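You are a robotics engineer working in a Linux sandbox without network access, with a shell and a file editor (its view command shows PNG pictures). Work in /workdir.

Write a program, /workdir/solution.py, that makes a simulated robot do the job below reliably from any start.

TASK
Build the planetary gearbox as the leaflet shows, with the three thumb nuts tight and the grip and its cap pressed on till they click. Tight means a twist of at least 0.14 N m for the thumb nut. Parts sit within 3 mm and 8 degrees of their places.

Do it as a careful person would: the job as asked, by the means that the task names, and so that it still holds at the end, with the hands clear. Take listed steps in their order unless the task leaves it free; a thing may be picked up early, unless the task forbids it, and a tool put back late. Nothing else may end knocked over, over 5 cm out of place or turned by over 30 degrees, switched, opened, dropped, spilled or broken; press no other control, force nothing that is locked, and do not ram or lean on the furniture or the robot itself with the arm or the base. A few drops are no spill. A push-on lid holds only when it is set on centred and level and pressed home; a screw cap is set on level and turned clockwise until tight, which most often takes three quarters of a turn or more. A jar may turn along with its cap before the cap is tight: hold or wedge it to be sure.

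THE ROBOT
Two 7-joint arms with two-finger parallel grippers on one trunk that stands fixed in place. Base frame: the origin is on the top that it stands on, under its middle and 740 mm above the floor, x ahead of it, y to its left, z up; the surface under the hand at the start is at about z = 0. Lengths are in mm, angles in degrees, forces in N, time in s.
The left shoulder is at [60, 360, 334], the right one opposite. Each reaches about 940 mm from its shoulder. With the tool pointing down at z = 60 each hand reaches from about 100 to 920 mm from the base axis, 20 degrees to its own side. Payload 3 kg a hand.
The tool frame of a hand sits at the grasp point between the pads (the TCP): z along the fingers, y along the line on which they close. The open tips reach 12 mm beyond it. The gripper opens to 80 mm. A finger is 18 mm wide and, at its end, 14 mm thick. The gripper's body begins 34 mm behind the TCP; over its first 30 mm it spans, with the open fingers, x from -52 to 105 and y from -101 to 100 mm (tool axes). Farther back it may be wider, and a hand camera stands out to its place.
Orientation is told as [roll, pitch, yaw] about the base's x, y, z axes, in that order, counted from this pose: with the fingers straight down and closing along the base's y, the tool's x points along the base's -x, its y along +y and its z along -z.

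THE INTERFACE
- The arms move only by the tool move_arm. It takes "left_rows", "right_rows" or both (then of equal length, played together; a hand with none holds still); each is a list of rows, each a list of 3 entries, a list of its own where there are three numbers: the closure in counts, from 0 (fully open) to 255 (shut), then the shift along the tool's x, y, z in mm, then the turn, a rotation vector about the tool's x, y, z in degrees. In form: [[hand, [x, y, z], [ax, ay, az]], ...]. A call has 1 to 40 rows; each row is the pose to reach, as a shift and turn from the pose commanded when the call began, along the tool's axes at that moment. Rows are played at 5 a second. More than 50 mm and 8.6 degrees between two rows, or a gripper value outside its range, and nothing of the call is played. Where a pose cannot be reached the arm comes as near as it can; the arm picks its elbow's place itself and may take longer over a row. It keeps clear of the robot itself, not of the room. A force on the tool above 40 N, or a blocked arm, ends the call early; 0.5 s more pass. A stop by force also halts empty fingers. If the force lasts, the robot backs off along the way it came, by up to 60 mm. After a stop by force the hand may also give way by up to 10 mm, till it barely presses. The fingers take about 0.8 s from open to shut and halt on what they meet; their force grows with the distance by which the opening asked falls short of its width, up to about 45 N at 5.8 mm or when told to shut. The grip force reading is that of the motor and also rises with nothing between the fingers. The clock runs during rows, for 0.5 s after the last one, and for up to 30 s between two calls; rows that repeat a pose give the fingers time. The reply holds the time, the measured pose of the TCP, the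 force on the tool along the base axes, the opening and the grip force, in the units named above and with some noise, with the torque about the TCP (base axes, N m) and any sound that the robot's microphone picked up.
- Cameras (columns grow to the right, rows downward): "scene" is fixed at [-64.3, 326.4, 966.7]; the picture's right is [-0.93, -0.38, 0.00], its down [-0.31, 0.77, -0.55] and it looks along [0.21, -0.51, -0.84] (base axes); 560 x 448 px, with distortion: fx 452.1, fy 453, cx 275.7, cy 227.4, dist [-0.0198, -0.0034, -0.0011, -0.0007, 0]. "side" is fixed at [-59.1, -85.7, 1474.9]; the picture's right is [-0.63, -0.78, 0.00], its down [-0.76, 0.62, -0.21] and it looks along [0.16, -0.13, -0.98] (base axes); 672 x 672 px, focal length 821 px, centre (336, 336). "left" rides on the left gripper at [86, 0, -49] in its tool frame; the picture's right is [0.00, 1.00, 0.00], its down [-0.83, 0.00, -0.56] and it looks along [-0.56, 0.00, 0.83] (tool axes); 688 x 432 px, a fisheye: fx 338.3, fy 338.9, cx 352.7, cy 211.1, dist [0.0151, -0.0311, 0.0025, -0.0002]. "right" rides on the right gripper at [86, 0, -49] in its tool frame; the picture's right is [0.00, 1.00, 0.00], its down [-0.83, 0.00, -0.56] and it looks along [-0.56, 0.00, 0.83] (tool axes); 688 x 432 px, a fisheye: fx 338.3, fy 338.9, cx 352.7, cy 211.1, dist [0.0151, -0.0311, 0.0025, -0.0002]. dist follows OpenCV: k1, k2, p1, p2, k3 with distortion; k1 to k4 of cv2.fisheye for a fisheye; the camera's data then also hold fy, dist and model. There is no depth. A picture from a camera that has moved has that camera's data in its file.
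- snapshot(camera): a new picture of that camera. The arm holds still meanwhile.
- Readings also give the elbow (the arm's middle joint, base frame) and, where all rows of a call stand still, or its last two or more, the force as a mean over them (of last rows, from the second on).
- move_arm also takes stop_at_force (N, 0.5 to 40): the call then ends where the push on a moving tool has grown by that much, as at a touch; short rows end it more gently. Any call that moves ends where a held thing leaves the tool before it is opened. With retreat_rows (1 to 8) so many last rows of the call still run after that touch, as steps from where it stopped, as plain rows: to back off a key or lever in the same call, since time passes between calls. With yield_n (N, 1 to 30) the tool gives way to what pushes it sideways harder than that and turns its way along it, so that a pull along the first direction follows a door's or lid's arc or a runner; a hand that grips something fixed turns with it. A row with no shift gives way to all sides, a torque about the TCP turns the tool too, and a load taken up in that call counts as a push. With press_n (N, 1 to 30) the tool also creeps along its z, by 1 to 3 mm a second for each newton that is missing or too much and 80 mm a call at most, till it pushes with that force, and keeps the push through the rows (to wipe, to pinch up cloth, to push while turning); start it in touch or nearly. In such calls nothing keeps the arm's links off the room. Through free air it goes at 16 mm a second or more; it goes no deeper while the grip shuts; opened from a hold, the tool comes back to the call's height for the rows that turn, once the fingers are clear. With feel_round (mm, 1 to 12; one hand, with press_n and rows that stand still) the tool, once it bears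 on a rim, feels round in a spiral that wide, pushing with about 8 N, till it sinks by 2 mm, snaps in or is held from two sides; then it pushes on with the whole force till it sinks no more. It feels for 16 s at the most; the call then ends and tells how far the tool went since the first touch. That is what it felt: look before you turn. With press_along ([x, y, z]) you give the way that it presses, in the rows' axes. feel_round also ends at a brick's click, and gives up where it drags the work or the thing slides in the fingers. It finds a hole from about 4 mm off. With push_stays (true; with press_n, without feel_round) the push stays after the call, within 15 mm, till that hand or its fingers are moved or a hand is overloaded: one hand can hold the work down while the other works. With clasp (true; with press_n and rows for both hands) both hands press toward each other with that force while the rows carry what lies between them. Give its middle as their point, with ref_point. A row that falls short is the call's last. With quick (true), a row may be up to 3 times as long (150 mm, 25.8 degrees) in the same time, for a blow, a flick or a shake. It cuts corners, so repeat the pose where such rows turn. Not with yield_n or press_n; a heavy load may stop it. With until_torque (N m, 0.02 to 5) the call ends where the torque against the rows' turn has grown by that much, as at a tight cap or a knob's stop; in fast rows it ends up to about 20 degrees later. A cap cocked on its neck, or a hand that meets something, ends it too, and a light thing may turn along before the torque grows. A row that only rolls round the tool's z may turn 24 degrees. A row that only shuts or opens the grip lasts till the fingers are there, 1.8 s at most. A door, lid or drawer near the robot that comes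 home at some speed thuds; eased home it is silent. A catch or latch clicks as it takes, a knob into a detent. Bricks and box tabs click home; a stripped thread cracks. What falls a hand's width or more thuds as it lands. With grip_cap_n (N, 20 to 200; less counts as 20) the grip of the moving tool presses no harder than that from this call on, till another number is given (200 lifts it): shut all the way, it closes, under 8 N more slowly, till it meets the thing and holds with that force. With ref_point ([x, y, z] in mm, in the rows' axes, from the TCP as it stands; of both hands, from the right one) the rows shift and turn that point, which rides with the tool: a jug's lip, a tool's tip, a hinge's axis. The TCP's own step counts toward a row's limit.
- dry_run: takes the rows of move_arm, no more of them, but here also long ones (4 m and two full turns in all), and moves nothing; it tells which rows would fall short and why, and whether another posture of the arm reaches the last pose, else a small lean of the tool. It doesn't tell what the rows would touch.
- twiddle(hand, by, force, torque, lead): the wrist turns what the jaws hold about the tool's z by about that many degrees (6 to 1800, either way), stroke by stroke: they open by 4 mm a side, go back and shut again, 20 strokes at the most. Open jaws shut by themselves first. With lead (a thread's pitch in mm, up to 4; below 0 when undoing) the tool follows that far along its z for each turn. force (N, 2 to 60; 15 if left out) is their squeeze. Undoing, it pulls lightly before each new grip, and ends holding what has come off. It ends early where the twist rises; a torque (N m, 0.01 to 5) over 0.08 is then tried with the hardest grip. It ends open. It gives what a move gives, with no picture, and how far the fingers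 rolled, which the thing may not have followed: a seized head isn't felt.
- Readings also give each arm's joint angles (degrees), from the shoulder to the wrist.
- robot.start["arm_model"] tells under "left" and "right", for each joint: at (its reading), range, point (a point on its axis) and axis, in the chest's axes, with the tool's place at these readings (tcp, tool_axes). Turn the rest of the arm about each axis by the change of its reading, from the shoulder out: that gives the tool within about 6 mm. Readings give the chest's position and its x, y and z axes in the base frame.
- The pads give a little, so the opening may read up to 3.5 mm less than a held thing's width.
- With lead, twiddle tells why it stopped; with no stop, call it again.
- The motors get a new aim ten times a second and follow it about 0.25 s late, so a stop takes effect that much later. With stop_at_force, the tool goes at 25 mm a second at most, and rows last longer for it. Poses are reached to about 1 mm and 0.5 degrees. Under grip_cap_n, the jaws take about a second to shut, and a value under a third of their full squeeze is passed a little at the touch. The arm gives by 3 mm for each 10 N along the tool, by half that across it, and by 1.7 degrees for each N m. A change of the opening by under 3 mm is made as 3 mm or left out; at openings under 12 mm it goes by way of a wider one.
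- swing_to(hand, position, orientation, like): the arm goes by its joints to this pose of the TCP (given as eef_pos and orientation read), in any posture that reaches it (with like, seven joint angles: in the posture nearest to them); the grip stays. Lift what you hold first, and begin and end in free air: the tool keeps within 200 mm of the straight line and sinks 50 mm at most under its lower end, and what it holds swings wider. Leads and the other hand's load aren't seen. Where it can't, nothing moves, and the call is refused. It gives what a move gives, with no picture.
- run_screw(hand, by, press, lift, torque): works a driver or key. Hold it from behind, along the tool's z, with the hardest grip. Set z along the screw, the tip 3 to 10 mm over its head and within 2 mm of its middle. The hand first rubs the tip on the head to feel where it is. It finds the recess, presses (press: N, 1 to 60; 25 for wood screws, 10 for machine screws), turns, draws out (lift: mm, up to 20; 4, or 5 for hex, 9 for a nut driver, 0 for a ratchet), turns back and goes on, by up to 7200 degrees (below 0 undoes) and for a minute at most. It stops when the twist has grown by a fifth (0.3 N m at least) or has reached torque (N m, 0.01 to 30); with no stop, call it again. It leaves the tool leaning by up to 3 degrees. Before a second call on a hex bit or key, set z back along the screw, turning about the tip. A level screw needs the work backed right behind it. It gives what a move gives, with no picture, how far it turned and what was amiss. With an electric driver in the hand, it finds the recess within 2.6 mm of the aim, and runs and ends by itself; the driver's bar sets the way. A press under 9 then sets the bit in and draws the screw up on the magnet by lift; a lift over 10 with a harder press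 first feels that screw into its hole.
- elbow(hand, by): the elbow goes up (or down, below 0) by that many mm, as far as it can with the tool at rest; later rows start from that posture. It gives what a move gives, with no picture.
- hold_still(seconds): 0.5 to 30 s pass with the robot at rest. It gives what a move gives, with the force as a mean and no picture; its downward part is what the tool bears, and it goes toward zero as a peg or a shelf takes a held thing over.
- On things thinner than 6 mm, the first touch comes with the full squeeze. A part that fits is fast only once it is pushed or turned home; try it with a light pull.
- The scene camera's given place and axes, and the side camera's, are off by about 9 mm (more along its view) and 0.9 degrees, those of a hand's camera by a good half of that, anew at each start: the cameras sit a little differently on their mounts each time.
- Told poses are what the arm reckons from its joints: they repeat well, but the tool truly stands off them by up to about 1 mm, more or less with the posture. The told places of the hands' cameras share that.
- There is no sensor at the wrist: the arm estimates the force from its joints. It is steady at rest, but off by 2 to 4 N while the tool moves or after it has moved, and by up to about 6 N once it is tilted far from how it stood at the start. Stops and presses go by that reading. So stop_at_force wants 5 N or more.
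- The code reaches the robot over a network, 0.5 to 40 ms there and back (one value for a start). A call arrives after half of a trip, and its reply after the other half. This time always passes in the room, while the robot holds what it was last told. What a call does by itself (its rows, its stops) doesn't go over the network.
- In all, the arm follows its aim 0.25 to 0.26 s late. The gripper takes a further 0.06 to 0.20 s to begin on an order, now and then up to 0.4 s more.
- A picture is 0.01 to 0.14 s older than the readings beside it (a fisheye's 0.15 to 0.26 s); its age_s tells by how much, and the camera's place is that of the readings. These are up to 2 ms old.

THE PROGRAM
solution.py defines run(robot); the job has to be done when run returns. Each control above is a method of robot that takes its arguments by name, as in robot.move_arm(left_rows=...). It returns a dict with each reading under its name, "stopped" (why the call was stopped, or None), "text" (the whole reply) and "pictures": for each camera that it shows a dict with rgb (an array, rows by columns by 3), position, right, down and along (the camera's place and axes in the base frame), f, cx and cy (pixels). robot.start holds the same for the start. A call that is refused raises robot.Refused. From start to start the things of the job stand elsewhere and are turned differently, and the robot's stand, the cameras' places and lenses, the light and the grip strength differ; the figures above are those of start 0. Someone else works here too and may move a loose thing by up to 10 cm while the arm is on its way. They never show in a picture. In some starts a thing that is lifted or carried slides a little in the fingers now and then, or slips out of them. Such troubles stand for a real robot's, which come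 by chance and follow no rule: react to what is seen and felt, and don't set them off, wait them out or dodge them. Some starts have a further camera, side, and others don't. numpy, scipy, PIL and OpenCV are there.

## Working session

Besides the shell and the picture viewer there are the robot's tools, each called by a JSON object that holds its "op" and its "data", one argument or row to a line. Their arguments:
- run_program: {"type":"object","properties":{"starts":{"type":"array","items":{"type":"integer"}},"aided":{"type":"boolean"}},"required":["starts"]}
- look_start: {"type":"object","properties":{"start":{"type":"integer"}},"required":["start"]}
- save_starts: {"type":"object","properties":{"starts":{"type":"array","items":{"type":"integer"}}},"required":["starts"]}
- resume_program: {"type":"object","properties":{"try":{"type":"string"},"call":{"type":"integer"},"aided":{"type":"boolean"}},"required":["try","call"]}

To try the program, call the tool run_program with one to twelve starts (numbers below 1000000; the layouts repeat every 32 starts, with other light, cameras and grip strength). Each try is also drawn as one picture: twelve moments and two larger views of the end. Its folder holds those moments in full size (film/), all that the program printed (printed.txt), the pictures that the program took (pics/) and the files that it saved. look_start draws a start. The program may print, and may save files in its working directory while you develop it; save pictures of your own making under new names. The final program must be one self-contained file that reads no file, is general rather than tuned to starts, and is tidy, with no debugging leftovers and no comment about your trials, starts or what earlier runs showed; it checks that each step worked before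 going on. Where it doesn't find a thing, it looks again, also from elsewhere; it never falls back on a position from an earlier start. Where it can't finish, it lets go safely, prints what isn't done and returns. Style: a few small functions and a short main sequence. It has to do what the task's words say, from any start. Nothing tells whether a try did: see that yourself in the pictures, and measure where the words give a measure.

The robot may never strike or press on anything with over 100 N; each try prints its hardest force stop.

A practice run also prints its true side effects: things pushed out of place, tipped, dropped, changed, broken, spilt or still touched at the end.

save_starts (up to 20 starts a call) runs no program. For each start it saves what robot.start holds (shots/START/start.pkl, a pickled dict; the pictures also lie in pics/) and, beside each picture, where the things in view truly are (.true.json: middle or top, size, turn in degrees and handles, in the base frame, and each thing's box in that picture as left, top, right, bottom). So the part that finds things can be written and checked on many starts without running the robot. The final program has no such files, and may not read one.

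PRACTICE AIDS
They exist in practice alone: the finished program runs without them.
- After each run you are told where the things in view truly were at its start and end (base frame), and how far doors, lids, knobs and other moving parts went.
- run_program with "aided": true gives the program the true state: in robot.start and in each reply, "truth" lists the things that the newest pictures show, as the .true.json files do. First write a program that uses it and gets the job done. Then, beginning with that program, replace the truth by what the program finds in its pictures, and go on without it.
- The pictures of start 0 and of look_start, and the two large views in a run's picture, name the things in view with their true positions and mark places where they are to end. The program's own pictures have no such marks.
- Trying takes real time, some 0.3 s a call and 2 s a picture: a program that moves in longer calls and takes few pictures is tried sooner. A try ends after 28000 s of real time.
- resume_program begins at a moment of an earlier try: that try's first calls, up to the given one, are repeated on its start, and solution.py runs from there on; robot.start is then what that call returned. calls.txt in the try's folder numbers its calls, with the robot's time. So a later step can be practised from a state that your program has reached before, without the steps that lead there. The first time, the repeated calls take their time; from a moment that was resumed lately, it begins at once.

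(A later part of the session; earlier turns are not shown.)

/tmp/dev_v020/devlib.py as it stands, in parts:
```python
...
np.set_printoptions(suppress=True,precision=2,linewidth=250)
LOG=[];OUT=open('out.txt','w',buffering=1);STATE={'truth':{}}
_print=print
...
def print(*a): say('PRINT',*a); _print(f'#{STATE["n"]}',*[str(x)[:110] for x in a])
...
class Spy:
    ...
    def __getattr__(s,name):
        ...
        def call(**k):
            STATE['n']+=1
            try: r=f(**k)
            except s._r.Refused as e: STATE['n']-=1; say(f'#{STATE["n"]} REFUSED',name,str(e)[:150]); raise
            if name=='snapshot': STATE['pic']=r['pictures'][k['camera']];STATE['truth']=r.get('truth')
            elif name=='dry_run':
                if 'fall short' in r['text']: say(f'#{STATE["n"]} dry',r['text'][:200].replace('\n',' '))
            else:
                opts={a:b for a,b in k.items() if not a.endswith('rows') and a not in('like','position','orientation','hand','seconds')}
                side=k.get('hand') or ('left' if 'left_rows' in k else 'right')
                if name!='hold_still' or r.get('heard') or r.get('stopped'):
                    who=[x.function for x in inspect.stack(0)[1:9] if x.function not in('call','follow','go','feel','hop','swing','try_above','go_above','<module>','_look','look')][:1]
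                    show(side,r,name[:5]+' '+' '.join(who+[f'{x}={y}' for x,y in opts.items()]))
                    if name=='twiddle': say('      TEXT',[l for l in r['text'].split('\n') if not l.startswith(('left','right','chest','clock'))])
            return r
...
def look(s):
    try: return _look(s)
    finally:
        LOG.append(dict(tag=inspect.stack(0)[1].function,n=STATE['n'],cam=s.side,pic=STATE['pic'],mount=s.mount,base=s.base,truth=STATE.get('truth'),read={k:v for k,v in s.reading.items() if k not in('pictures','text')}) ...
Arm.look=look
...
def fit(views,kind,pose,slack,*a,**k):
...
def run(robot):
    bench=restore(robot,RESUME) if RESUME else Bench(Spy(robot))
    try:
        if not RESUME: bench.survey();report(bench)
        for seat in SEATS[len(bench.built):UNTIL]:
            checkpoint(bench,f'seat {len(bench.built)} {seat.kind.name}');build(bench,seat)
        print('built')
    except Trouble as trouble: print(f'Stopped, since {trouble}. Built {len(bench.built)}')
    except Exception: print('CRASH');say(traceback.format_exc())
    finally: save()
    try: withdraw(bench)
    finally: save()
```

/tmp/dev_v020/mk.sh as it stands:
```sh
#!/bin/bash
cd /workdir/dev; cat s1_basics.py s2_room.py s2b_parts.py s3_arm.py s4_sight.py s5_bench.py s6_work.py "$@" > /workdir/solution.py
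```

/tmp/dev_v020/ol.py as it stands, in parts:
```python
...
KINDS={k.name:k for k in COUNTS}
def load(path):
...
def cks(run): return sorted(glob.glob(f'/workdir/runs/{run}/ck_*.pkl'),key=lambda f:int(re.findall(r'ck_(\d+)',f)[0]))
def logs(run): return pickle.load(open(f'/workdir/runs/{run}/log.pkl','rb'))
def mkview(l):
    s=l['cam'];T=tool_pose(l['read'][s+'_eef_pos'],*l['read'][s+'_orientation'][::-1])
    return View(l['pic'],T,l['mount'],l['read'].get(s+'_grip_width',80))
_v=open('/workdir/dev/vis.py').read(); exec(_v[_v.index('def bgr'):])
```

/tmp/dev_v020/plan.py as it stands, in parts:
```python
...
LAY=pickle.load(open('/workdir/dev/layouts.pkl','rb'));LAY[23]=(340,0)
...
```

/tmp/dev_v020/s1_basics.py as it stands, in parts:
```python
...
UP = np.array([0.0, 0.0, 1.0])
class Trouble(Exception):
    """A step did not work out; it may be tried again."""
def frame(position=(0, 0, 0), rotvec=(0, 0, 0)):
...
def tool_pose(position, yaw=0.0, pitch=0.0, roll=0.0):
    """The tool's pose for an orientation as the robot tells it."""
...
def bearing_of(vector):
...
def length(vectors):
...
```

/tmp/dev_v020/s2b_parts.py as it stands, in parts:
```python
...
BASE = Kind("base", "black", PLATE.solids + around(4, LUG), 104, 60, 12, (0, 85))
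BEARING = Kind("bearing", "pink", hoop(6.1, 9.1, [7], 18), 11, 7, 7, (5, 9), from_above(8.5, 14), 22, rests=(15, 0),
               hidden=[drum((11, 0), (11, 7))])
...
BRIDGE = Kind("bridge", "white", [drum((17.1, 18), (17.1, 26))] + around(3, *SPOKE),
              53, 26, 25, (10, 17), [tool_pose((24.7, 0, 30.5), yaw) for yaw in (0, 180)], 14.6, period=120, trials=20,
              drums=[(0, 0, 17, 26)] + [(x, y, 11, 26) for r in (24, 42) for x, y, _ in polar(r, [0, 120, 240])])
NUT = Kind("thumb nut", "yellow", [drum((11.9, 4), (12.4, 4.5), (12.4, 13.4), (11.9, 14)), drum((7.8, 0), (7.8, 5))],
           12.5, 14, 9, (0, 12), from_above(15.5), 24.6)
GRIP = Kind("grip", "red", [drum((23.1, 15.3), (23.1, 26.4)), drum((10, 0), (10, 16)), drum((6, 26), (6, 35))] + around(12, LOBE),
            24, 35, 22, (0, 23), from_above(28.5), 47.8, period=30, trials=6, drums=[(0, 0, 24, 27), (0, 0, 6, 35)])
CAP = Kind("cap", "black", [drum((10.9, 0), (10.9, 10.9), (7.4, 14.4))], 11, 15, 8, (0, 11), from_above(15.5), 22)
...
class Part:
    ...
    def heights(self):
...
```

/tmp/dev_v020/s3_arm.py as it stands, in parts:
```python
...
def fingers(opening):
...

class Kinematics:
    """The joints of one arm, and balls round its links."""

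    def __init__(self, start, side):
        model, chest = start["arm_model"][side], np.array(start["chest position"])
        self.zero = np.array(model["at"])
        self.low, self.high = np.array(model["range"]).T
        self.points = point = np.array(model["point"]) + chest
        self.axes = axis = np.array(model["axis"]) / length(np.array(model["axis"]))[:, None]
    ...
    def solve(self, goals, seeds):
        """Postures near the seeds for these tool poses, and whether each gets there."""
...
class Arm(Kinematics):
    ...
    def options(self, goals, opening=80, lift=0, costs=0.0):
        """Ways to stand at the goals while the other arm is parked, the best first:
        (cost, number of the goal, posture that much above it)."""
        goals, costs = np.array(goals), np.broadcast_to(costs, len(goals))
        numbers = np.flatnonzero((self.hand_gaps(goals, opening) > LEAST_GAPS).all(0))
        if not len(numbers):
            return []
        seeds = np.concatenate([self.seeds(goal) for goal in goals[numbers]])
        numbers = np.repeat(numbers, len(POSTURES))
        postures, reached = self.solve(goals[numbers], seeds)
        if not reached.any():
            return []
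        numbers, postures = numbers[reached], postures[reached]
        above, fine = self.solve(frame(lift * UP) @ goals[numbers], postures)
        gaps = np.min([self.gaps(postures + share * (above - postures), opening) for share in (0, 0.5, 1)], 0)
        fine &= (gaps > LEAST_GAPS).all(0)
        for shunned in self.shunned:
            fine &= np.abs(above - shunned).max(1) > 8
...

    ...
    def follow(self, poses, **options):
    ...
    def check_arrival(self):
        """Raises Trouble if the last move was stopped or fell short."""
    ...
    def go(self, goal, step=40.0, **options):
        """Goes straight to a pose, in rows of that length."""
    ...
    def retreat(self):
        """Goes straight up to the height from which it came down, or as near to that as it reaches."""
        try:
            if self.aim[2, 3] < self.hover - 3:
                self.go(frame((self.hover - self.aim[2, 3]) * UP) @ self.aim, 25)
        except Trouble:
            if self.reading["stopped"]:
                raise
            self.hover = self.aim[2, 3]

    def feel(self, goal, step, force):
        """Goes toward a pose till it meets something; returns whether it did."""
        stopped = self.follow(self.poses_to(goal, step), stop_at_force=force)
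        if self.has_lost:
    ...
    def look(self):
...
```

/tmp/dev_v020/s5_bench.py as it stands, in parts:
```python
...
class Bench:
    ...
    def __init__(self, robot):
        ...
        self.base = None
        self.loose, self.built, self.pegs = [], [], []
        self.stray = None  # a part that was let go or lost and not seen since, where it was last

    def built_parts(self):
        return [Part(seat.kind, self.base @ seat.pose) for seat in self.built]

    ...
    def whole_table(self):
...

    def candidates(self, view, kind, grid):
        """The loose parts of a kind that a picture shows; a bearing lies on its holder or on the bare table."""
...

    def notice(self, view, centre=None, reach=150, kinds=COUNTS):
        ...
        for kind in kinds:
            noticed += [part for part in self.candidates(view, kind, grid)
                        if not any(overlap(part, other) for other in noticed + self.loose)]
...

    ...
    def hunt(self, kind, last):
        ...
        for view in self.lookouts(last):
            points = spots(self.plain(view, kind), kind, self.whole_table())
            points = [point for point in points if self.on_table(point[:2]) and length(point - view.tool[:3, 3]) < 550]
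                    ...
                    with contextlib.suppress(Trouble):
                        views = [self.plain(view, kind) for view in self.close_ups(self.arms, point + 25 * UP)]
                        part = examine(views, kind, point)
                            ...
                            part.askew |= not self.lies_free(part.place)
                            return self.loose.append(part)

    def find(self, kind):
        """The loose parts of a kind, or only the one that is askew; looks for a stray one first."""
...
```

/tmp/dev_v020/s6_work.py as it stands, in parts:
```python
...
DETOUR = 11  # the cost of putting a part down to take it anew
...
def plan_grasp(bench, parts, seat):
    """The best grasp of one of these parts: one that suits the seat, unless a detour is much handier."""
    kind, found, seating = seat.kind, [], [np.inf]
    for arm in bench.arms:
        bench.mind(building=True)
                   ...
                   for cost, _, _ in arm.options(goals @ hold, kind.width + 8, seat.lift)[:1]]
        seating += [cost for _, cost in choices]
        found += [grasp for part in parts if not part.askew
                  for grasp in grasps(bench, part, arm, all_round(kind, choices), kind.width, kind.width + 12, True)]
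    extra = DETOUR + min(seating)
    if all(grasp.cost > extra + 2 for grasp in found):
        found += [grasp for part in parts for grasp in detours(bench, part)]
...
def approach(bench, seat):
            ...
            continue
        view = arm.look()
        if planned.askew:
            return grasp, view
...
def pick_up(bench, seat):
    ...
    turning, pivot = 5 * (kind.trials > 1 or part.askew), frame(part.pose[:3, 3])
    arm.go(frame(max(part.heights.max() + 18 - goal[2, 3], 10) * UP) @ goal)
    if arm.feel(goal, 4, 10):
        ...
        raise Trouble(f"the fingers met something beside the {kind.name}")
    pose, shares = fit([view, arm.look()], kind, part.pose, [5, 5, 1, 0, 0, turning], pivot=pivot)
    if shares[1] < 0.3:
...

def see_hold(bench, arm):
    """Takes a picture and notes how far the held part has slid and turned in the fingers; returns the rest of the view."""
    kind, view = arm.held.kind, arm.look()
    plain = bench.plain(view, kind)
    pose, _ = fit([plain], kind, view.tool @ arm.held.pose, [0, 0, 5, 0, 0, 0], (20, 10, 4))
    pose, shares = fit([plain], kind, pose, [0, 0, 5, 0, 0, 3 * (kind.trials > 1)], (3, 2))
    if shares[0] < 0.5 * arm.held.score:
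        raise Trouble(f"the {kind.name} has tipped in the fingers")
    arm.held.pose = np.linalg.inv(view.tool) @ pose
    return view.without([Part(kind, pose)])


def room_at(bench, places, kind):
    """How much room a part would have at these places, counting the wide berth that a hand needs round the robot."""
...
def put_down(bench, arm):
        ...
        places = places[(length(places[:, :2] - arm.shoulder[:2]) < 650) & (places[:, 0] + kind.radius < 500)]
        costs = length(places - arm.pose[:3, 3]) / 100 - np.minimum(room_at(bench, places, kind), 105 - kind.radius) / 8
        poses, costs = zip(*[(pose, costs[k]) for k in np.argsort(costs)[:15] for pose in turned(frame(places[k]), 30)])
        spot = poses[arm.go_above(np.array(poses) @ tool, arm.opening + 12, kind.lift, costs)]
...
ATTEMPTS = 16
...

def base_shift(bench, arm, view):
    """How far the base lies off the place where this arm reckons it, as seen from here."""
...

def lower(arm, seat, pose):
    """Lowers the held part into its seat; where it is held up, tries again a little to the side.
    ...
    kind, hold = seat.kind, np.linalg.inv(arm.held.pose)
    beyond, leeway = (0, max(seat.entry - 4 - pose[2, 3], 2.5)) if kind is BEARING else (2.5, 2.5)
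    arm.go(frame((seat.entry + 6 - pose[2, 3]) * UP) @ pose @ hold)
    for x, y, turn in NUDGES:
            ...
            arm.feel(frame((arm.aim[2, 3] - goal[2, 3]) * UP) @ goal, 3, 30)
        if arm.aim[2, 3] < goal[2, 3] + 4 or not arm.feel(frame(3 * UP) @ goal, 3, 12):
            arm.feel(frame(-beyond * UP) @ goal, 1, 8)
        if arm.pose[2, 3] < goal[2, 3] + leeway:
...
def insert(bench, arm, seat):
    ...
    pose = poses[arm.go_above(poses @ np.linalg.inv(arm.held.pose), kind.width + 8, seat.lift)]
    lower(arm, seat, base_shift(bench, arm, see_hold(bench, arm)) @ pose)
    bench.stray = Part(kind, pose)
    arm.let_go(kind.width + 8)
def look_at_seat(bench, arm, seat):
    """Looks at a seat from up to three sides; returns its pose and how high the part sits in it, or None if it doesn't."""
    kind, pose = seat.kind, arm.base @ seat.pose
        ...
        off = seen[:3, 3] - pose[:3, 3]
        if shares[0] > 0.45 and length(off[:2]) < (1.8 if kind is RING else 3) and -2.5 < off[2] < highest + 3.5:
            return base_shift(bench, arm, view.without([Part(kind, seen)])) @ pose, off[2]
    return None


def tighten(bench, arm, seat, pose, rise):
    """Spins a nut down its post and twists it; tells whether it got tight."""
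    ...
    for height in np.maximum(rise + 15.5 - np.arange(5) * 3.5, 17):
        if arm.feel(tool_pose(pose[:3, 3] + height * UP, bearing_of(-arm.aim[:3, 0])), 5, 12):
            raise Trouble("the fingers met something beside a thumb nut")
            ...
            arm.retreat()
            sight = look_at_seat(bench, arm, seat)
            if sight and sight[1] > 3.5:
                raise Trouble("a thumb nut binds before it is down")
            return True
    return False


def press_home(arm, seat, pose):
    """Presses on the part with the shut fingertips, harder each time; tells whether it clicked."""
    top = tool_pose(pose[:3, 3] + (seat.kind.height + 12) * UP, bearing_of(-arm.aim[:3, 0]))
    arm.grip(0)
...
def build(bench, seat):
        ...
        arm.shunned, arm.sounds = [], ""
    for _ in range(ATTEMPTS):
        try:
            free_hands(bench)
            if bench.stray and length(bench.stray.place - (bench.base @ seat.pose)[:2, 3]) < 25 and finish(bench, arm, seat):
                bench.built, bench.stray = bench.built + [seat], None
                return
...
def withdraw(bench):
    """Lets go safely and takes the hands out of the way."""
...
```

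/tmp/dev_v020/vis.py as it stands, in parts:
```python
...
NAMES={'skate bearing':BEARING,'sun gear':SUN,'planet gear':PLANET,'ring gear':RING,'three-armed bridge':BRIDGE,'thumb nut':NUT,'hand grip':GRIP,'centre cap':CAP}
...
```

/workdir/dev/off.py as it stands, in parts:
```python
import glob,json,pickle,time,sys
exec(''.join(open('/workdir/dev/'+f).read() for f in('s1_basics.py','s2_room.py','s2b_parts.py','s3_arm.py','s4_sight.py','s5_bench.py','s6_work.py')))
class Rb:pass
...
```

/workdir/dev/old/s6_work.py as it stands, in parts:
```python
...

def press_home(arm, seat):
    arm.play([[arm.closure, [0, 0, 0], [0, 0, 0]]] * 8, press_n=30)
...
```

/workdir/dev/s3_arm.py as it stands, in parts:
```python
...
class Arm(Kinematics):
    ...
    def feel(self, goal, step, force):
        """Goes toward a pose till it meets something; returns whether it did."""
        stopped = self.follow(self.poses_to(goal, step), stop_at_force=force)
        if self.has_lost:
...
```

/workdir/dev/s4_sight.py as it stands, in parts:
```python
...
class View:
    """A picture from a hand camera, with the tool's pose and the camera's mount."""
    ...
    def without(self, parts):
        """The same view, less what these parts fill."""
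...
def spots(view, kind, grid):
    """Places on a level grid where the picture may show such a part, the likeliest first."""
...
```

```bash
cd /workdir/runs; show(){ awk -v a=$2 -v b=$3 '/^#[0-9]+ /{n=substr($1,2)+0} n>=a&&n<=b' $1/out.txt | grep -v "fit examine\|close_ups" | sed 's/ Mz [-0-9.]*//; s/stop_at_force/saf/' | cut -c1-${4:-170}; }; show 020_start149 142 159; python3 ../dev/sh.py 020_start149 /tmp/a.png 6 250 149 152 159 517w 560w 628w | cut -c1-220;  python3 ../dev/sh.py 020_start154 /tmp/b.png 6 250 269w 274w | cut -c1-200; python3 ../dev/mont.py /tmp/c.png 1 1 /tmp/a.png /tmp/b.png
```

```text
#142 l move_ grip t146.8 [341.8, 98.0, 95.2] [0.0, 0.0, -60.1] F [-0.4, -0.2, -0.8] w 33.7 
#143 l swing approach t148.3 [246.1, -26.8, 93.3] [0.1, -0.1, -75.0] F [0.1, 0.6, 0.2] w 33.7 
#146 picture 30 approach q [ 62   9   2 151  -1  20 -10]
#148 l move_ pick_up t151.0 [246.1, -25.3, 39.8] [0.1, -0.1, -75.0] F [-0.9, 0.8, 1.0] w 33.7 
#149 l move_ pick_up saf=10 t152.5 [245.6, -25.3, 23.6] [0.1, -0.1, -75.0] F [0.2, 0.1, 0.9] w 33.7 
#151 picture 31 pick_up q [ 63  22   1 149  -3   9  -9]
   fit pick_up bearing at [245.81 -26.12  13.92] yaw 0.0 tilt [0. 0.] moved [ 0.14 -0.8  -1.08] in tool [-0.93 -0.05  9.79] share [1. 1.]
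#152 l move_ grip t155.0 [245.6, -25.2, 23.7] [0.1, -0.1, -75.0] F [0.2, 0.2, 0.8] w 20.7 
#154 picture 32 pick_up q [ 63  22   1 149  -3   9  -9]
   fit pick_up bearing at [246.01 -26.22  13.92] yaw 0.0 tilt [-0.  0.] moved [ 0.2 -0.1  0. ] in tool [-1.07  0.11  9.79] share [1.]
#155 l move_ retreat t157.2 [245.4, -25.0, 93.7] [0.1, -0.1, -75.0] F [-0.9, 0.3, -1.6] w 20.7 
#156 l swing insert t159.0 [382.2, 100.6, 84.0] [0.1, -0.1, -44.8] F [-1.2, -0.6, 0.9] w 20.7 
#159 picture 33 see_hold q [ 37   9   1 153  -1  17  -5]
   fit see_hold bearing at [382.87  99.42  74.33] yaw 30.1 tilt [-0. -0.] moved [ 0.   -0.    0.01] in tool [-1.07  0.11  9.77] share [1.]
   fit see_hold bearing at [382.87  99.42  74.33] yaw 30.1 tilt [-0. -0.] moved [ 0.  0. -0.] in tool [-1.07  0.11  9.78] share [1.]
   fit base_shift base at [341.09  98.9   -1.32] yaw 0.0 tilt [0. 0.] moved [ 0.29 -0.91  0.  ] in tool [ 28.28 -29.87  85.32] share [0.88]
151 pick_up [245.8 -26.1  13.9] {'name': 'skate bearing', 'centre': [245.0, -26.0, 19.0], 'size': [22.0, 22.0, 7.0], 'yaw': -61.0, 'tilt': 0, 'foot_top_z': [15.0, 22.0]}
151 pick_up [245.8 -26.1  13.9] {'name': 'skate bearing', 'centre': [245.0, -26.0, 19.0], 'size': [22.0, 22.0, 7.0], 'yaw': -61.0, 'tilt': 0, 'foot_top_z': [15.0, 22.0]}
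159 see_hold [382.9  99.4  74.3] {'name': 'skate bearing', 'centre': [382.0, 99.0, 79.0], 'size': [22.0, 22.0, 7.0], 'yaw': -31.0, 'tilt': 0, 'foot_top_z': [75.0, 83.0]}
517 see_hold [274.3 320.4 101.8] {'name': 'ring gear', 'centre': [273.0, 317.0, 112.0], 'size': [154.0, 154.0, 15.0], 'yaw': 59.0, 'tilt': 1, 'foot_top_z': [102.0, 121.0]}
560 pick_up [ 391.8 -358.8   -1.8] {'name': 'ring gear', 'centre': [475.0, -412.0, 8.0], 'size': [154.0, 154.0, 15.0], 'yaw': 36.0, 'tilt': 0, 'foot_top_z': [0.0, 15.0]}
628 see_hold [446.8 269.3  90.1] {'name': 'three-armed bridge', 'centre': [451.0, 250.0, 74.0], 'size': [95.0, 85.0, 26.0], 'yaw': -71.0, 'tilt': 46, 'foot_top_z': [20.0, 127.0]}
274 pick_up [473.1  95.8  -1.3] {'name': 'planet gear', 'centre': [452.0, 171.0, 12.0], 'size': [47.0, 47.0, 24.0], 'yaw': -149.0, 'tilt': 0, 'foot_top_z': [0.0, 24.0]}
```

View /tmp/c.png

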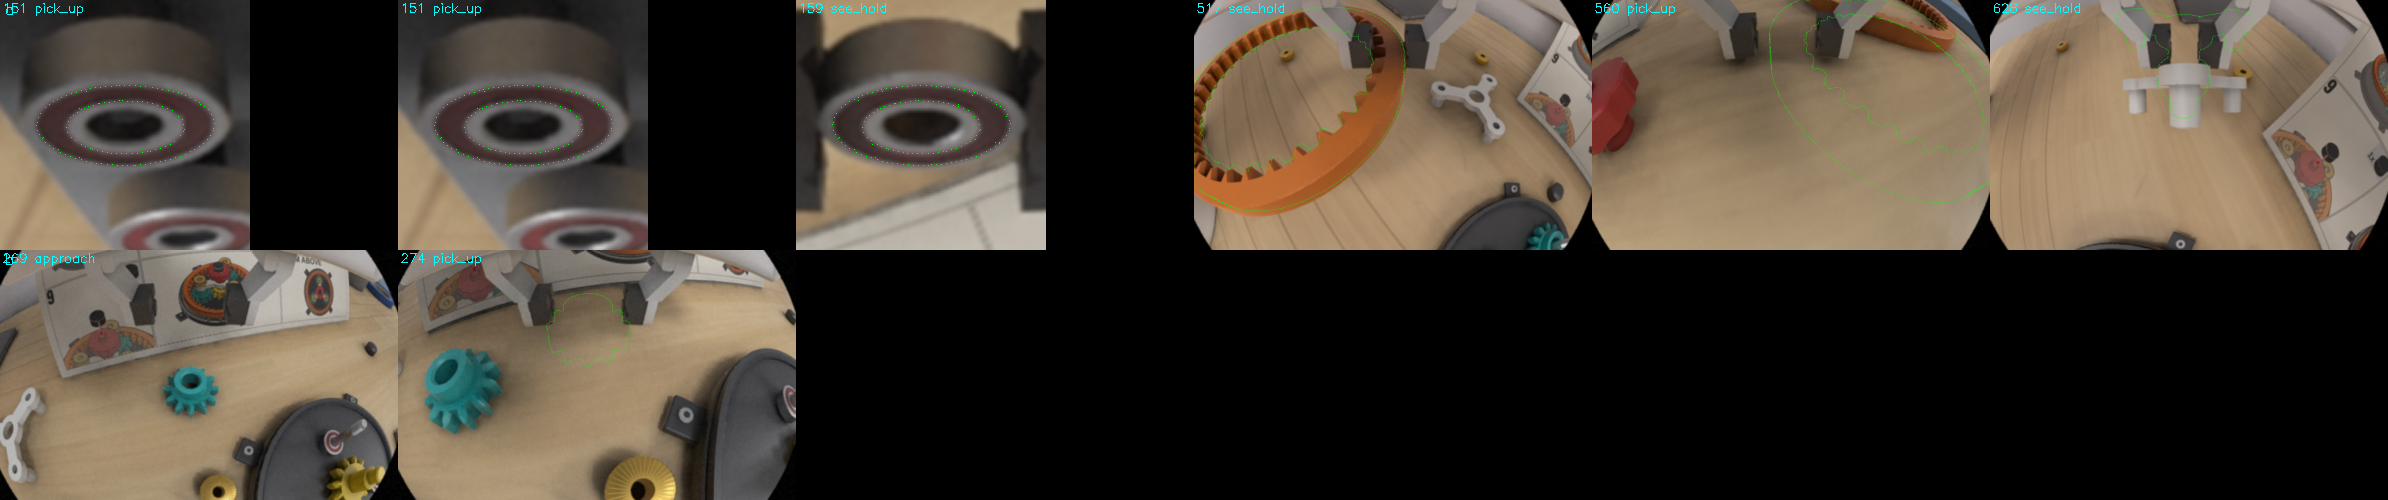

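```bash
cd /workdir/runs; python3 - <<'E'
import glob,re,collections
S=collections.defaultdict(list)
for f in sorted(glob.glob('018*/out.txt')+glob.glob('020*/out.txt')):
    seat=None;cur=None
    for l in open(f):
        if l.startswith('CHECKPOINT'): seat=l.split('seat ')[1].strip()
        if ' lower' in l and 'move_' in l:
            if cur is None: cur=[]
            if 'force=12' in l or 'force=8' in l:
                z=float(re.findall(r'\[([^\]]*)\]',l)[0].split(',')[2]);cur.append(('!' if 'FORCE' in l else '')+('a' if '=12' in l else 'b')+f'{z:.0f}')
            elif 'force=30' in l and cur and cur[-1]!='|': cur.append('|')
        elif cur is not None and ('grip' in l or 'PRINT' in l):
            k=re.sub(r'^\d+ ','',seat)+(' c' if seat.startswith('0 ') else '')
            S[k].append(cur.count('|'))
            if '|' in cur: print(f[:12],seat,' '.join(cur))
            cur=None
for k,v in S.items(): print(k,collections.Counter(v))
E
```

```text
018_start101 1 bearing !a72 | !a74 | !a72 | a38 b35
018_start101 3 bearing !a72 | !a74 | a39 b35
018_start103 8 ring gear !a42 | !a43 | !a44 |
018_start103 10 thumb nut a76 !b76 | a76 !b76 | !a76 | a76 !b76 | a76 !b76 | a76 !b76 | !a76 | a76 !b76 | a76 !b76 | a76 !b76 | a76 !b75 | a75 !b75 | a76 !b76
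018_start103 10 thumb nut !a76 | !a76 | !a76 | !a76 | !a76 | !a76 | !a76 | a76 !b76 | !a76 | !a76 | a76 !b76 | a76 !b76 | a76 !b76
018_start103 10 thumb nut a77 !b77 | a77 !b77 | a77 !b77 | !a77 | !a77 | a77 !b77 | a76 !b76 | !a77 | a76 !b76 | a76 !b76 | a76 !b76 | !a76 | !a76
018_start103 10 thumb nut !a76 | a76 !b76 | a76 !b76 | !a76 | a76 !b76 | !a76 | !a76 | !a76 | !a76 | !a76 | !a76 | !a75 | a75 !b75
018_start115 1 bearing !a72 | !a70 | !a69 | !a68 | !a70 | !a68 | !a68 | !a73 | !a74 | !a74 | !a72 | !a74 | !a71
018_start127 9 bridge !a88 | !a88 | !a88 | !a88 | !a88 | !a88 | !a88 | !a87 | !a88 | !a88 | !a88 | !a88 | !a88
020_start128 1 bearing !a67 | a39 b36
020_start128 3 bearing !a72 | !a73 | !a71 | !a68
020_start135 0 bearing a31 !b30 | a31 !b31 | a30 b28
020_start135 3 bearing !a67 | !a68 | a38 b35
020_start138 0 bearing !a30 | a31 !b31 | a30 b27
020_start144 1 bearing !a66 | a39 b36
020_start144 3 bearing !a71 | !a71 | !a69
020_start149 1 bearing !a67 | !a68 | !a68 | !a66 | !a67 | !a66 | !a68
020_start149 1 bearing !a66 | !a67 | !a67 | a38 b35
020_start154 1 bearing !a67 | !a68 | a38 b35
020_start154 3 bearing !a68 | !a70 | a39 b36
020_start159 3 bearing !a67 | !a55
bearing c Counter({0: 12, 2: 2})
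bearing Counter({0: 29, 2: 5, 3: 3, 1: 3, 12: 1, 6: 1})
sun gear Counter({0: 13})
planet gear Counter({0: 37})
ring gear Counter({0: 10, 3: 1})
bridge Counter({0: 10, 12: 1})
thumb nut Counter({0: 28, 12: 4})
grip Counter({0: 9})
cap Counter({0: 7})
```

```bash
cd /workdir/dev; cat > t29.py <<'E'
exec(open('/workdir/dev/ol.py').read())
import collections
R=collections.defaultdict(list)
for run in sys.argv[1:]:
    s=int(run.split('start')[1]);B=np.round(np.array(LAY[s%32],float),-1)
    for l in logs(run):
        F=l.get('fits',[])
        if l['tag']=='see_hold' and F and F[-1][0]=='base':
            name,p=F[-2];k=KINDS[name];T=[t for t in l['truth'] if NAMES.get(t['name']) is k]
            if not T or k is BRIDGE: continue
            t=min(T,key=lambda t:length(np.array(t['centre'])-p[:3,3]))
            if t['tilt']>3: continue
            sd=l['cam'];tool=tool_pose(l['read'][sd+'_eef_pos'],*l['read'][sd+'_orientation'][::-1])
            for tag,b in (('shift',F[-1][1]),('plain',l['base'])):
                e=(p[:2,3]-b[:2,3])-(np.array(t['centre'][:2])-B)
                R[name,tag].append(np.r_[e@tool[:2,:2],p[2,3]-l['base'][2,3]-(t['centre'][2]-k.height/2)])
            if k is BEARING: print(run[-3:],sd[0],l['n'],R[name,'shift'][-1],R[name,'plain'][-1][:2],'basez %.1f'%l['base'][2,3],end=' ;; ' if len(R[name,'shift'])%2 else '\n')
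print()
for k,v in R.items(): v=np.array(v);print(k,len(v),'mean',v.mean(0),'sd',v.std(0))
E
python3 t29.py 018_start119 018_start101 018_start115 018_start96 020_start128 020_start144 020_start149 020_start154 020_start159
```

```text
119 l 132 [ 0.3 -0.2  0.4] [ 0.1 -0.2] basez -0.9 ;; 119 l 159 [0.8 0.5 0.5] [-0.   0.4] basez -0.9
119 l 187 [-0.7 -0.4  0.5] [-0.3 -0.4] basez -0.9 ;; 119 l 269 [-0.1 -0.4  0.6] [-1.  -0.4] basez -0.9
101 l 132 [-0.8 -0.4  0.3] [-0.6 -0.4] basez -0.2 ;; 101 l 159 [ 0.9 -0.1  0.7] [ 0.4 -0.5] basez -0.2
101 l 196 [-0.6 -0.5  0.1] [-0.2 -0.4] basez -0.2 ;; 101 l 223 [0.4 0.1 0.1] [-0.3  0.5] basez -0.2
115 l 140 [-0.9 -0.5 -0.5] [-1.  -0.3] basez -1.7 ;; 115 l 167 [ 1.2 -0.2  0.1] [ 0.8 -0.4] basez -1.7
115 l 247 [ 0.6 -0.4  0.5] [ 0.3 -0.7] basez -1.7 ;; 115 l 278 [-0.5 -0.4  1. ] [-0.5 -0.7] basez -1.7
115 l 307 [-0.  -0.7 -0.2] [-1.  -0.6] basez -1.7 ;; t96 r 139 [ 0.   0.2 -0. ] [-0.3  0.2] basez -1.2
t96 r 170 [-0.2 -0.6  0.3] [-0.8 -0.4] basez -1.2 ;; 128 l 187 [ 0.3 -0.   0.1] [ 0.2 -0.1] basez -0.3
128 r 226 [ 0.7 -0.2  0.5] [-0.  -0.2] basez -0.7 ;; 128 r 298 [-0.  -0.1  0.3] [-0.2  0. ] basez -0.7
128 l 370 [ 0.6 -0.5  0.5] [-0.2 -0.1] basez -0.3 ;; 144 l 138 [ 0.3  0.2 -0.2] [0.2 0.1] basez -1.2
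144 l 167 [0.7 0.3 0.3] [-0.1 -0.1] basez -1.2 ;; 144 l 202 [-0.7 -0.3  0.2] [-0.4 -0.5] basez -1.2
149 l 132 [-0.6 -0.7  0.1] [-0.8 -0.4] basez -1.3 ;; 149 l 159 [1.2 0.9 0.1] [0.4 0.5] basez -1.3
149 l 228 [ 0.8  0.6 -0.4] [0.2 0.1] basez -1.3 ;; 149 l 265 [-0.7 -0.3 -0.2] [-0.3 -0. ] basez -1.3
149 l 293 [ 0.4  0.2 -0.7] [ 0.  -0.1] basez -1.3 ;; 154 l 132 [-0.6 -0.7  0.7] [-0.9 -0.3] basez -0.7
154 l 159 [0.6 0.5 0.5] [-0.1  0.5] basez -0.7 ;; 154 l 193 [-1.1 -0.1 -0.5] [-0.6 -0.2] basez -0.7
154 l 220 [ 1.4 -0.1  0.4] [0.8 0. ] basez -0.7 ;; 159 l 134 [ 0.2 -0.  -0. ] [ 0.  -0.2] basez -0.2
159 l 166 [0.6 0.2 0.4] [-0.1 -0.2] basez -0.2 ;; 159 l 195 [-0.3 -0.  -0.2] [0.4 0.1] basez -0.2
159 l 226 [ 1.  -0.7  0.5] [ 0.3 -0.3] basez -0.2 ;; 
('bearing', 'shift') 35 mean [ 0.2 -0.1  0.2] sd [0.7 0.4 0.4]
('bearing', 'plain') 35 mean [-0.2 -0.2  0.2] sd [0.5 0.3 0.4]
('sun gear', 'shift') 7 mean [-0. -0.  0.] sd [0.3 0.4 0.3]
('sun gear', 'plain') 7 mean [-0.1 -0.   0. ] sd [0.3 0.4 0.3]
('planet gear', 'shift') 20 mean [-0.3 -0.2 -0.2] sd [0.6 0.2 0.4]
('planet gear', 'plain') 20 mean [-0.5 -0.2 -0.2] sd [0.5 0.3 0.4]
('ring gear', 'shift') 6 mean [-0.5 -0.  -0.2] sd [0.3 0.6 0.2]
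('ring gear', 'plain') 6 mean [-0.5 -0.1 -0.2] sd [0.3 0.5 0.2]
('thumb nut', 'shift') 18 mean [-0.9 -0.1 -1.4] sd [0.8 0.6 0.9]
('thumb nut', 'plain') 18 mean [-1.  -0.  -1.4] sd [0.7 0.3 0.9]
('grip', 'shift') 6 mean [ 0.2 -0.   0.6] sd [0.6 0.3 0.2]
('grip', 'plain') 6 mean [ 0.1 -0.   0.6] sd [0.6 0.4 0.2]
('cap', 'shift') 5 mean [-0.3 -0.2 -0.2] sd [0.4 0.3 0.3]
('cap', 'plain') 5 mean [-0.2 -0.2 -0.2] sd [0.4 0.4 0.3]
```

```bash
cd /workdir/dev; python3 - <<'E'
def sub(f,a,b):
    s=open(f).read(); assert s.count(a)==1,(f,a,s.count(a)); open(f,'w').write(s.replace(a,b))
# slanted way up
sub('s3_arm.py','''class Kinematics:''','''def raised(tools, lift):
    """The tool's poses that much higher; above the first 20 mm a leaning tool also draws back along its fingers."""
    result = np.array(tools)
    result[..., :3, 3] += lift * UP - 0.8 * max(lift - 20, 0) * result[..., :3, 2] * [1, 1, 0]
    return result


class Kinematics:''')
sub('s3_arm.py','self.solve(frame(lift * UP) @ goals[numbers], postures)','self.solve(raised(goals[numbers], lift), postures)')
sub('s3_arm.py','''        """Goes straight up to the height from which it came down, or as near to that as it reaches."""
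        try:
            if self.aim[2, 3] < self.hover - 3:
                self.go(frame((self.hover - self.aim[2, 3]) * UP) @ self.aim, 25)
        except Trouble:
            if self.reading["stopped"]:
                raise
            self.hover = self.aim[2, 3]
''','''        """Goes up to the height from which it came down, or as near to that as it reaches."""
        rise = self.hover - self.aim[2, 3]
        if rise > 3:
            if self.follow([raised(self.aim, lift) for lift in np.linspace(0, rise, int(rise / 20) + 2)[1:]]):
                raise Trouble(self.reading["stopped"])
            with contextlib.suppress(Trouble):
                self.check_arrival()
            self.hover = self.aim[2, 3]
''')
sub('s3_arm.py','''        except Trouble:
            if self.reading["stopped"]:
                raise
        self.shunned.append(posture)
        return False
''','''        except Trouble:
            if self.has_lost:
                raise
        self.shunned.append(posture)
        if self.reading["stopped"]:
            raise Trouble(self.reading["stopped"])
        return False
''')
sub('s6_work.py','arm.go(frame(max(part.heights.max() + 18 - goal[2, 3], 10) * UP) @ goal)','arm.go(raised(goal, max(part.heights.max() + 18 - goal[2, 3], 10)))')
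# no base_shift
s=open('s6_work.py').read();i=s.index('def base_shift');j=s.index('def lower');open('s6_work.py','w').write(s[:i]+s[j:])
sub('s6_work.py','''    lower(arm, seat, base_shift(bench, arm, see_hold(bench, arm)) @ pose)
''','''    see_hold(bench, arm)
    lower(arm, seat, pose)
''')
sub('s6_work.py','''in the fingers; returns the rest of the view."""
    kind, view = arm.held.kind, arm.look()
    plain = bench.plain(view, kind)
    pose, _ = fit([plain], kind, view.tool @ arm.held.pose, [0, 0, 5, 0, 0, 0], (20, 10, 4))
    pose, shares = fit([plain], kind, pose, [0, 0, 5, 0, 0, 3 * (kind.trials > 1)], (3, 2))
''','''in the fingers."""
    kind = arm.held.kind
    view = bench.plain(arm.look(), kind)
    pose, _ = fit([view], kind, view.tool @ arm.held.pose, [0, 0, 5, 0, 0, 0], (20, 10, 4))
    pose, shares = fit([view], kind, pose, [0, 0, 5, 0, 0, 3 * (kind.trials > 1)], (3, 2))
''')
sub('s6_work.py','''    return view.without([Part(kind, pose)])
''','')
sub('s6_work.py','''returns its pose and how high the part sits in it, or None if it doesn't."""''','''returns how high the part sits in it, or None if it doesn't."""''')
sub('s6_work.py','shares[0] > 0.45 and','shares[0] > 0.4 and')
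sub('s6_work.py','''            return base_shift(bench, arm, view.without([Part(kind, seen)])) @ pose, off[2]
''','''            return off[2]
''')
sub('s6_work.py','def tighten(bench, arm, seat, pose, rise):','def tighten(bench, arm, seat, rise):')
sub('s6_work.py','''        if arm.feel(tool_pose(pose[:3, 3] + height * UP, bearing_of(-arm.aim[:3, 0])), 5, 12):''','''        if arm.feel(over_seat(arm, seat, height), 5, 12):''')
sub('s6_work.py','''            sight = look_at_seat(bench, arm, seat)
            if sight and sight[1] > 3.5:
''','''            if (look_at_seat(bench, arm, seat) or 0) > 3.5:
''')
sub('s6_work.py','def tighten(','''def over_seat(arm, seat, height):
    """The tool's pose that high over a seat, upright and turned as it is."""
    return tool_pose((arm.base @ seat.pose)[:3, 3] + height * UP, bearing_of(-arm.aim[:3, 0]))


def tighten(''')
sub('s6_work.py','def press_home(arm, seat, pose):','def press_home(arm, seat):')
sub('s6_work.py','top = tool_pose(pose[:3, 3] + (seat.kind.height + 12) * UP, bearing_of(-arm.aim[:3, 0]))','top = over_seat(arm, seat, seat.kind.height + 12)')
sub('s6_work.py','''    sight = look_at_seat(bench, arm, seat)
    done = sight is not None
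    if done and seat.kind is NUT:
        done = tighten(bench, arm, seat, *sight)
    elif done and seat.kind in (GRIP, CAP):
        done = press_home(arm, seat, sight[0])
''','''    rise = look_at_seat(bench, arm, seat)
    done = rise is not None
    if done and seat.kind is NUT:
        done = tighten(bench, arm, seat, rise)
    elif done and seat.kind in (GRIP, CAP):
        done = press_home(arm, seat)
''')
sub('s6_work.py','''    beyond, leeway = (0, max(seat.entry - 4 - pose[2, 3], 2.5)) if kind is BEARING else (2.5, 2.5)
''','''    beyond, leeway, force = (0, max(seat.entry - 4 - pose[2, 3], 2.5), 22) if kind is BEARING else (2.5, 2.5, 12)
''')
sub('s6_work.py','''not arm.feel(frame(3 * UP) @ goal, 3, 12):
            arm.feel(frame(-beyond * UP) @ goal, 1, 8)''','''not arm.feel(frame(3 * UP) @ goal, 3, force):
            arm.feel(frame(-beyond * UP) @ goal, 1, force - 4)''')
# put down where the seating arm reaches
sub('s6_work.py','''    kind, found, seating = seat.kind, [], [np.inf]
''','''    kind, found, seating = seat.kind, [], {}
''')
sub('s6_work.py','''        seating += [cost for _, cost in choices]
''','''        seating[arm] = min([cost for _, cost in choices], default=np.inf)
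''')
sub('s6_work.py','''    extra = DETOUR + min(seating)
''','''    bench.builder = min(seating, key=seating.get)
    extra = DETOUR + seating[bench.builder]
''')
sub('s6_work.py','''        costs = length(places - arm.pose[:3, 3]) / 100 - np.minimum(room_at(bench, places, kind), 105 - kind.radius) / 8
''','''        awkward = np.maximum(abs(length(places[:, :2] - bench.builder.shoulder[:2]) - 480) - 130, 0)
        costs = length(places - arm.pose[:3, 3]) / 100 + awkward / 12 \\
            - np.minimum(room_at(bench, places, kind), 105 - kind.radius) / 8
''')
sub('s5_bench.py','''        self.stray = None  # a part that was let go or lost and not seen since, where it was last
''','''        self.stray = None            # a part that was let go or lost and not seen since, where it was last
        self.builder = self.arms[0]  # the arm that gets best at the seat in hand
        self.vain_hunts = 0
''')
# black on black
sub('s5_bench.py','''    def candidates(self''','''    def off_base(self, view, kind):
        """The view less the base, for a kind that has its colour."""
        return view.without([Part(BASE, self.base)]) if kind.hue == BASE.hue else view

    def rest_of(self, view, kind):
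        """The view less all known things that could be mixed up with a loose part of that kind."""
        return self.off_base(self.plain(view, kind), kind)

    def candidates(self''')
sub('s5_bench.py','for part in self.candidates(view, kind, grid)','for part in self.candidates(self.off_base(view, kind), kind, grid)')
sub('s5_bench.py','spots(self.plain(view, kind), kind, self.whole_table())','spots(self.rest_of(view, kind), kind, self.whole_table())')
sub('s5_bench.py','views = [self.plain(view, kind) for view in','views = [self.rest_of(view, kind) for view in')
sub('s5_bench.py','''                            return self.loose.append(part)
''','''                            return self.loose.append(part)
        self.vain_hunts += 1
''')
sub('s6_work.py','fit([view, arm.look()], kind, part.pose,','fit([bench.rest_of(view, kind) for view in (view, arm.look())], kind, part.pose,\n                      ')
sub('s6_work.py','''    view = arm.look()
    pose, shares = fit([view], kind, view.tool @ held''','''    view = bench.rest_of(arm.look(), kind)
    pose, shares = fit([view], kind, view.tool @ held''')
sub('s6_work.py','''    for _ in range(ATTEMPTS):
        try:
''','''    for _ in range(ATTEMPTS):
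        if bench.vain_hunts > 2:
            break
        try:
''')
sub('devlib.py','''            STATE['n']+=1
''','''            STATE['n']+=1
            if STATE['n']>LIMIT: raise SystemError('call limit')
''')
sub('devlib.py',"LOG=[];OUT","LIMIT=1800;LOG=[];OUT")
sub('devlib.py',"    try: withdraw(bench)\n","    STATE['n']-=100*(STATE['n']>LIMIT)\n    try: withdraw(bench)\n")
E
sed -n '/def look_at_seat/,/def over_seat/p' s6_work.py; (time python3 plan.py 31 16 10 7 21 0) 2>&1 | cut -c1-400
```

```text
def look_at_seat(bench, arm, seat):
    """Looks at a seat from up to three sides; returns how high the part sits in it, or None if it doesn't."""
    kind, pose = seat.kind, arm.base @ seat.pose
    highest = seat.short * (kind is not BEARING)
    costs = np.maximum(-polar(1, SIGHTS[:, 0]) @ seat.pose[:3, 3], 0) / 10 * (kind is NUT)  # no sun gear behind a nut
    for view in bench.close_ups([arm], carry(pose, kind.waist * UP), costs=costs):
        seen, shares = fit([bench.plain(view, kind)], kind, frame(highest / 2 * UP) @ pose,
                           [0.5, 0.5, 5, 0, 0, 5 * (kind.trials > 1)], (10, 5, 2))
        off = seen[:3, 3] - pose[:3, 3]
        if shares[0] > 0.4 and length(off[:2]) < (1.8 if kind is RING else 3) and -2.5 < off[2] < highest + 3.5:
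            return off[2]
    return None


def over_seat(arm, seat, height):
31 l0 l0 l0 l0<bear 215,-325 gaps 197,5,2> l0 l0 l0 r0(L30) r0 l0(L30) r0 l0 l0(L54) r0 r1(L54)<cap 18,-256 gaps 336,6,-1> 16s
16 l1 l0 l1 l0(L-15) r0 r0 l0 r0(L0) l0 l0 l0 r0 l5F r0(L48) l1(L-30W)<cap 172,-368 gaps 195,4,-3> 22s
10 l0 l0 l0 l0 r0 r0 r0 l0 r0 r0 l0 r0 l0 l0 r0(L-0W) 18s
7 l0 l0 l0 l0 r0 l0 r0 r0 r1 l0 l0 l0 l1(L54W) l0 l0 17s
21 l0 l0 r0 l0 r0 l0 l0 l1(L30) r0 l0 l0<thum 548,321 gaps 2,11,223> l5F l0(L54) r0 l0 17s
0 r0(L15) r5F r0(L30) r0(L30) r0 r0 l0 r1(L30) l0 l0 l0 l1 r0(L0) r0 l0 52s

real	2m22.188s
user	2m14.888s
sys	0m6.985s
```

```bash
cd /workdir/dev; python3 - <<'E'
def sub(f,a,b):
    s=open(f).read(); assert s.count(a)==1,(f,a,s.count(a)); open(f,'w').write(s.replace(a,b))
sub('devlib.py',"pic=STATE['pic'],","pic={k:v for k,v in STATE['pic'].items() if k!='rgb'},")
sub('ol.py',"def logs(run): return pickle.load(open(f'/workdir/runs/{run}/log.pkl','rb'))","""def logs(run):
    L=pickle.load(open(f'/workdir/runs/{run}/log.pkl','rb'))
    F=sorted([f for f in glob.glob(f'/workdir/runs/{run}/pics/*.png') if not f.split('/')[-1].startswith('000_')],key=lambda f:int(f.split('/')[-1].split('_')[0]))
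    if L and 'rgb' not in L[0]['pic']:
        for l,f in zip(L[::-1],F[::-1]): l['file']=f
    return L""")
sub('ol.py',"    return View(l['pic'],T","    return View(dict(l['pic'],rgb=cv2.imread(l['file'])[...,::-1]) if 'file' in l else l['pic'],T")
E
./mk.sh devlib.py; rm -rf ../runs/020_start13[358]/pics ../runs/020_start13[358]/.link
```

```text
(no output)
```

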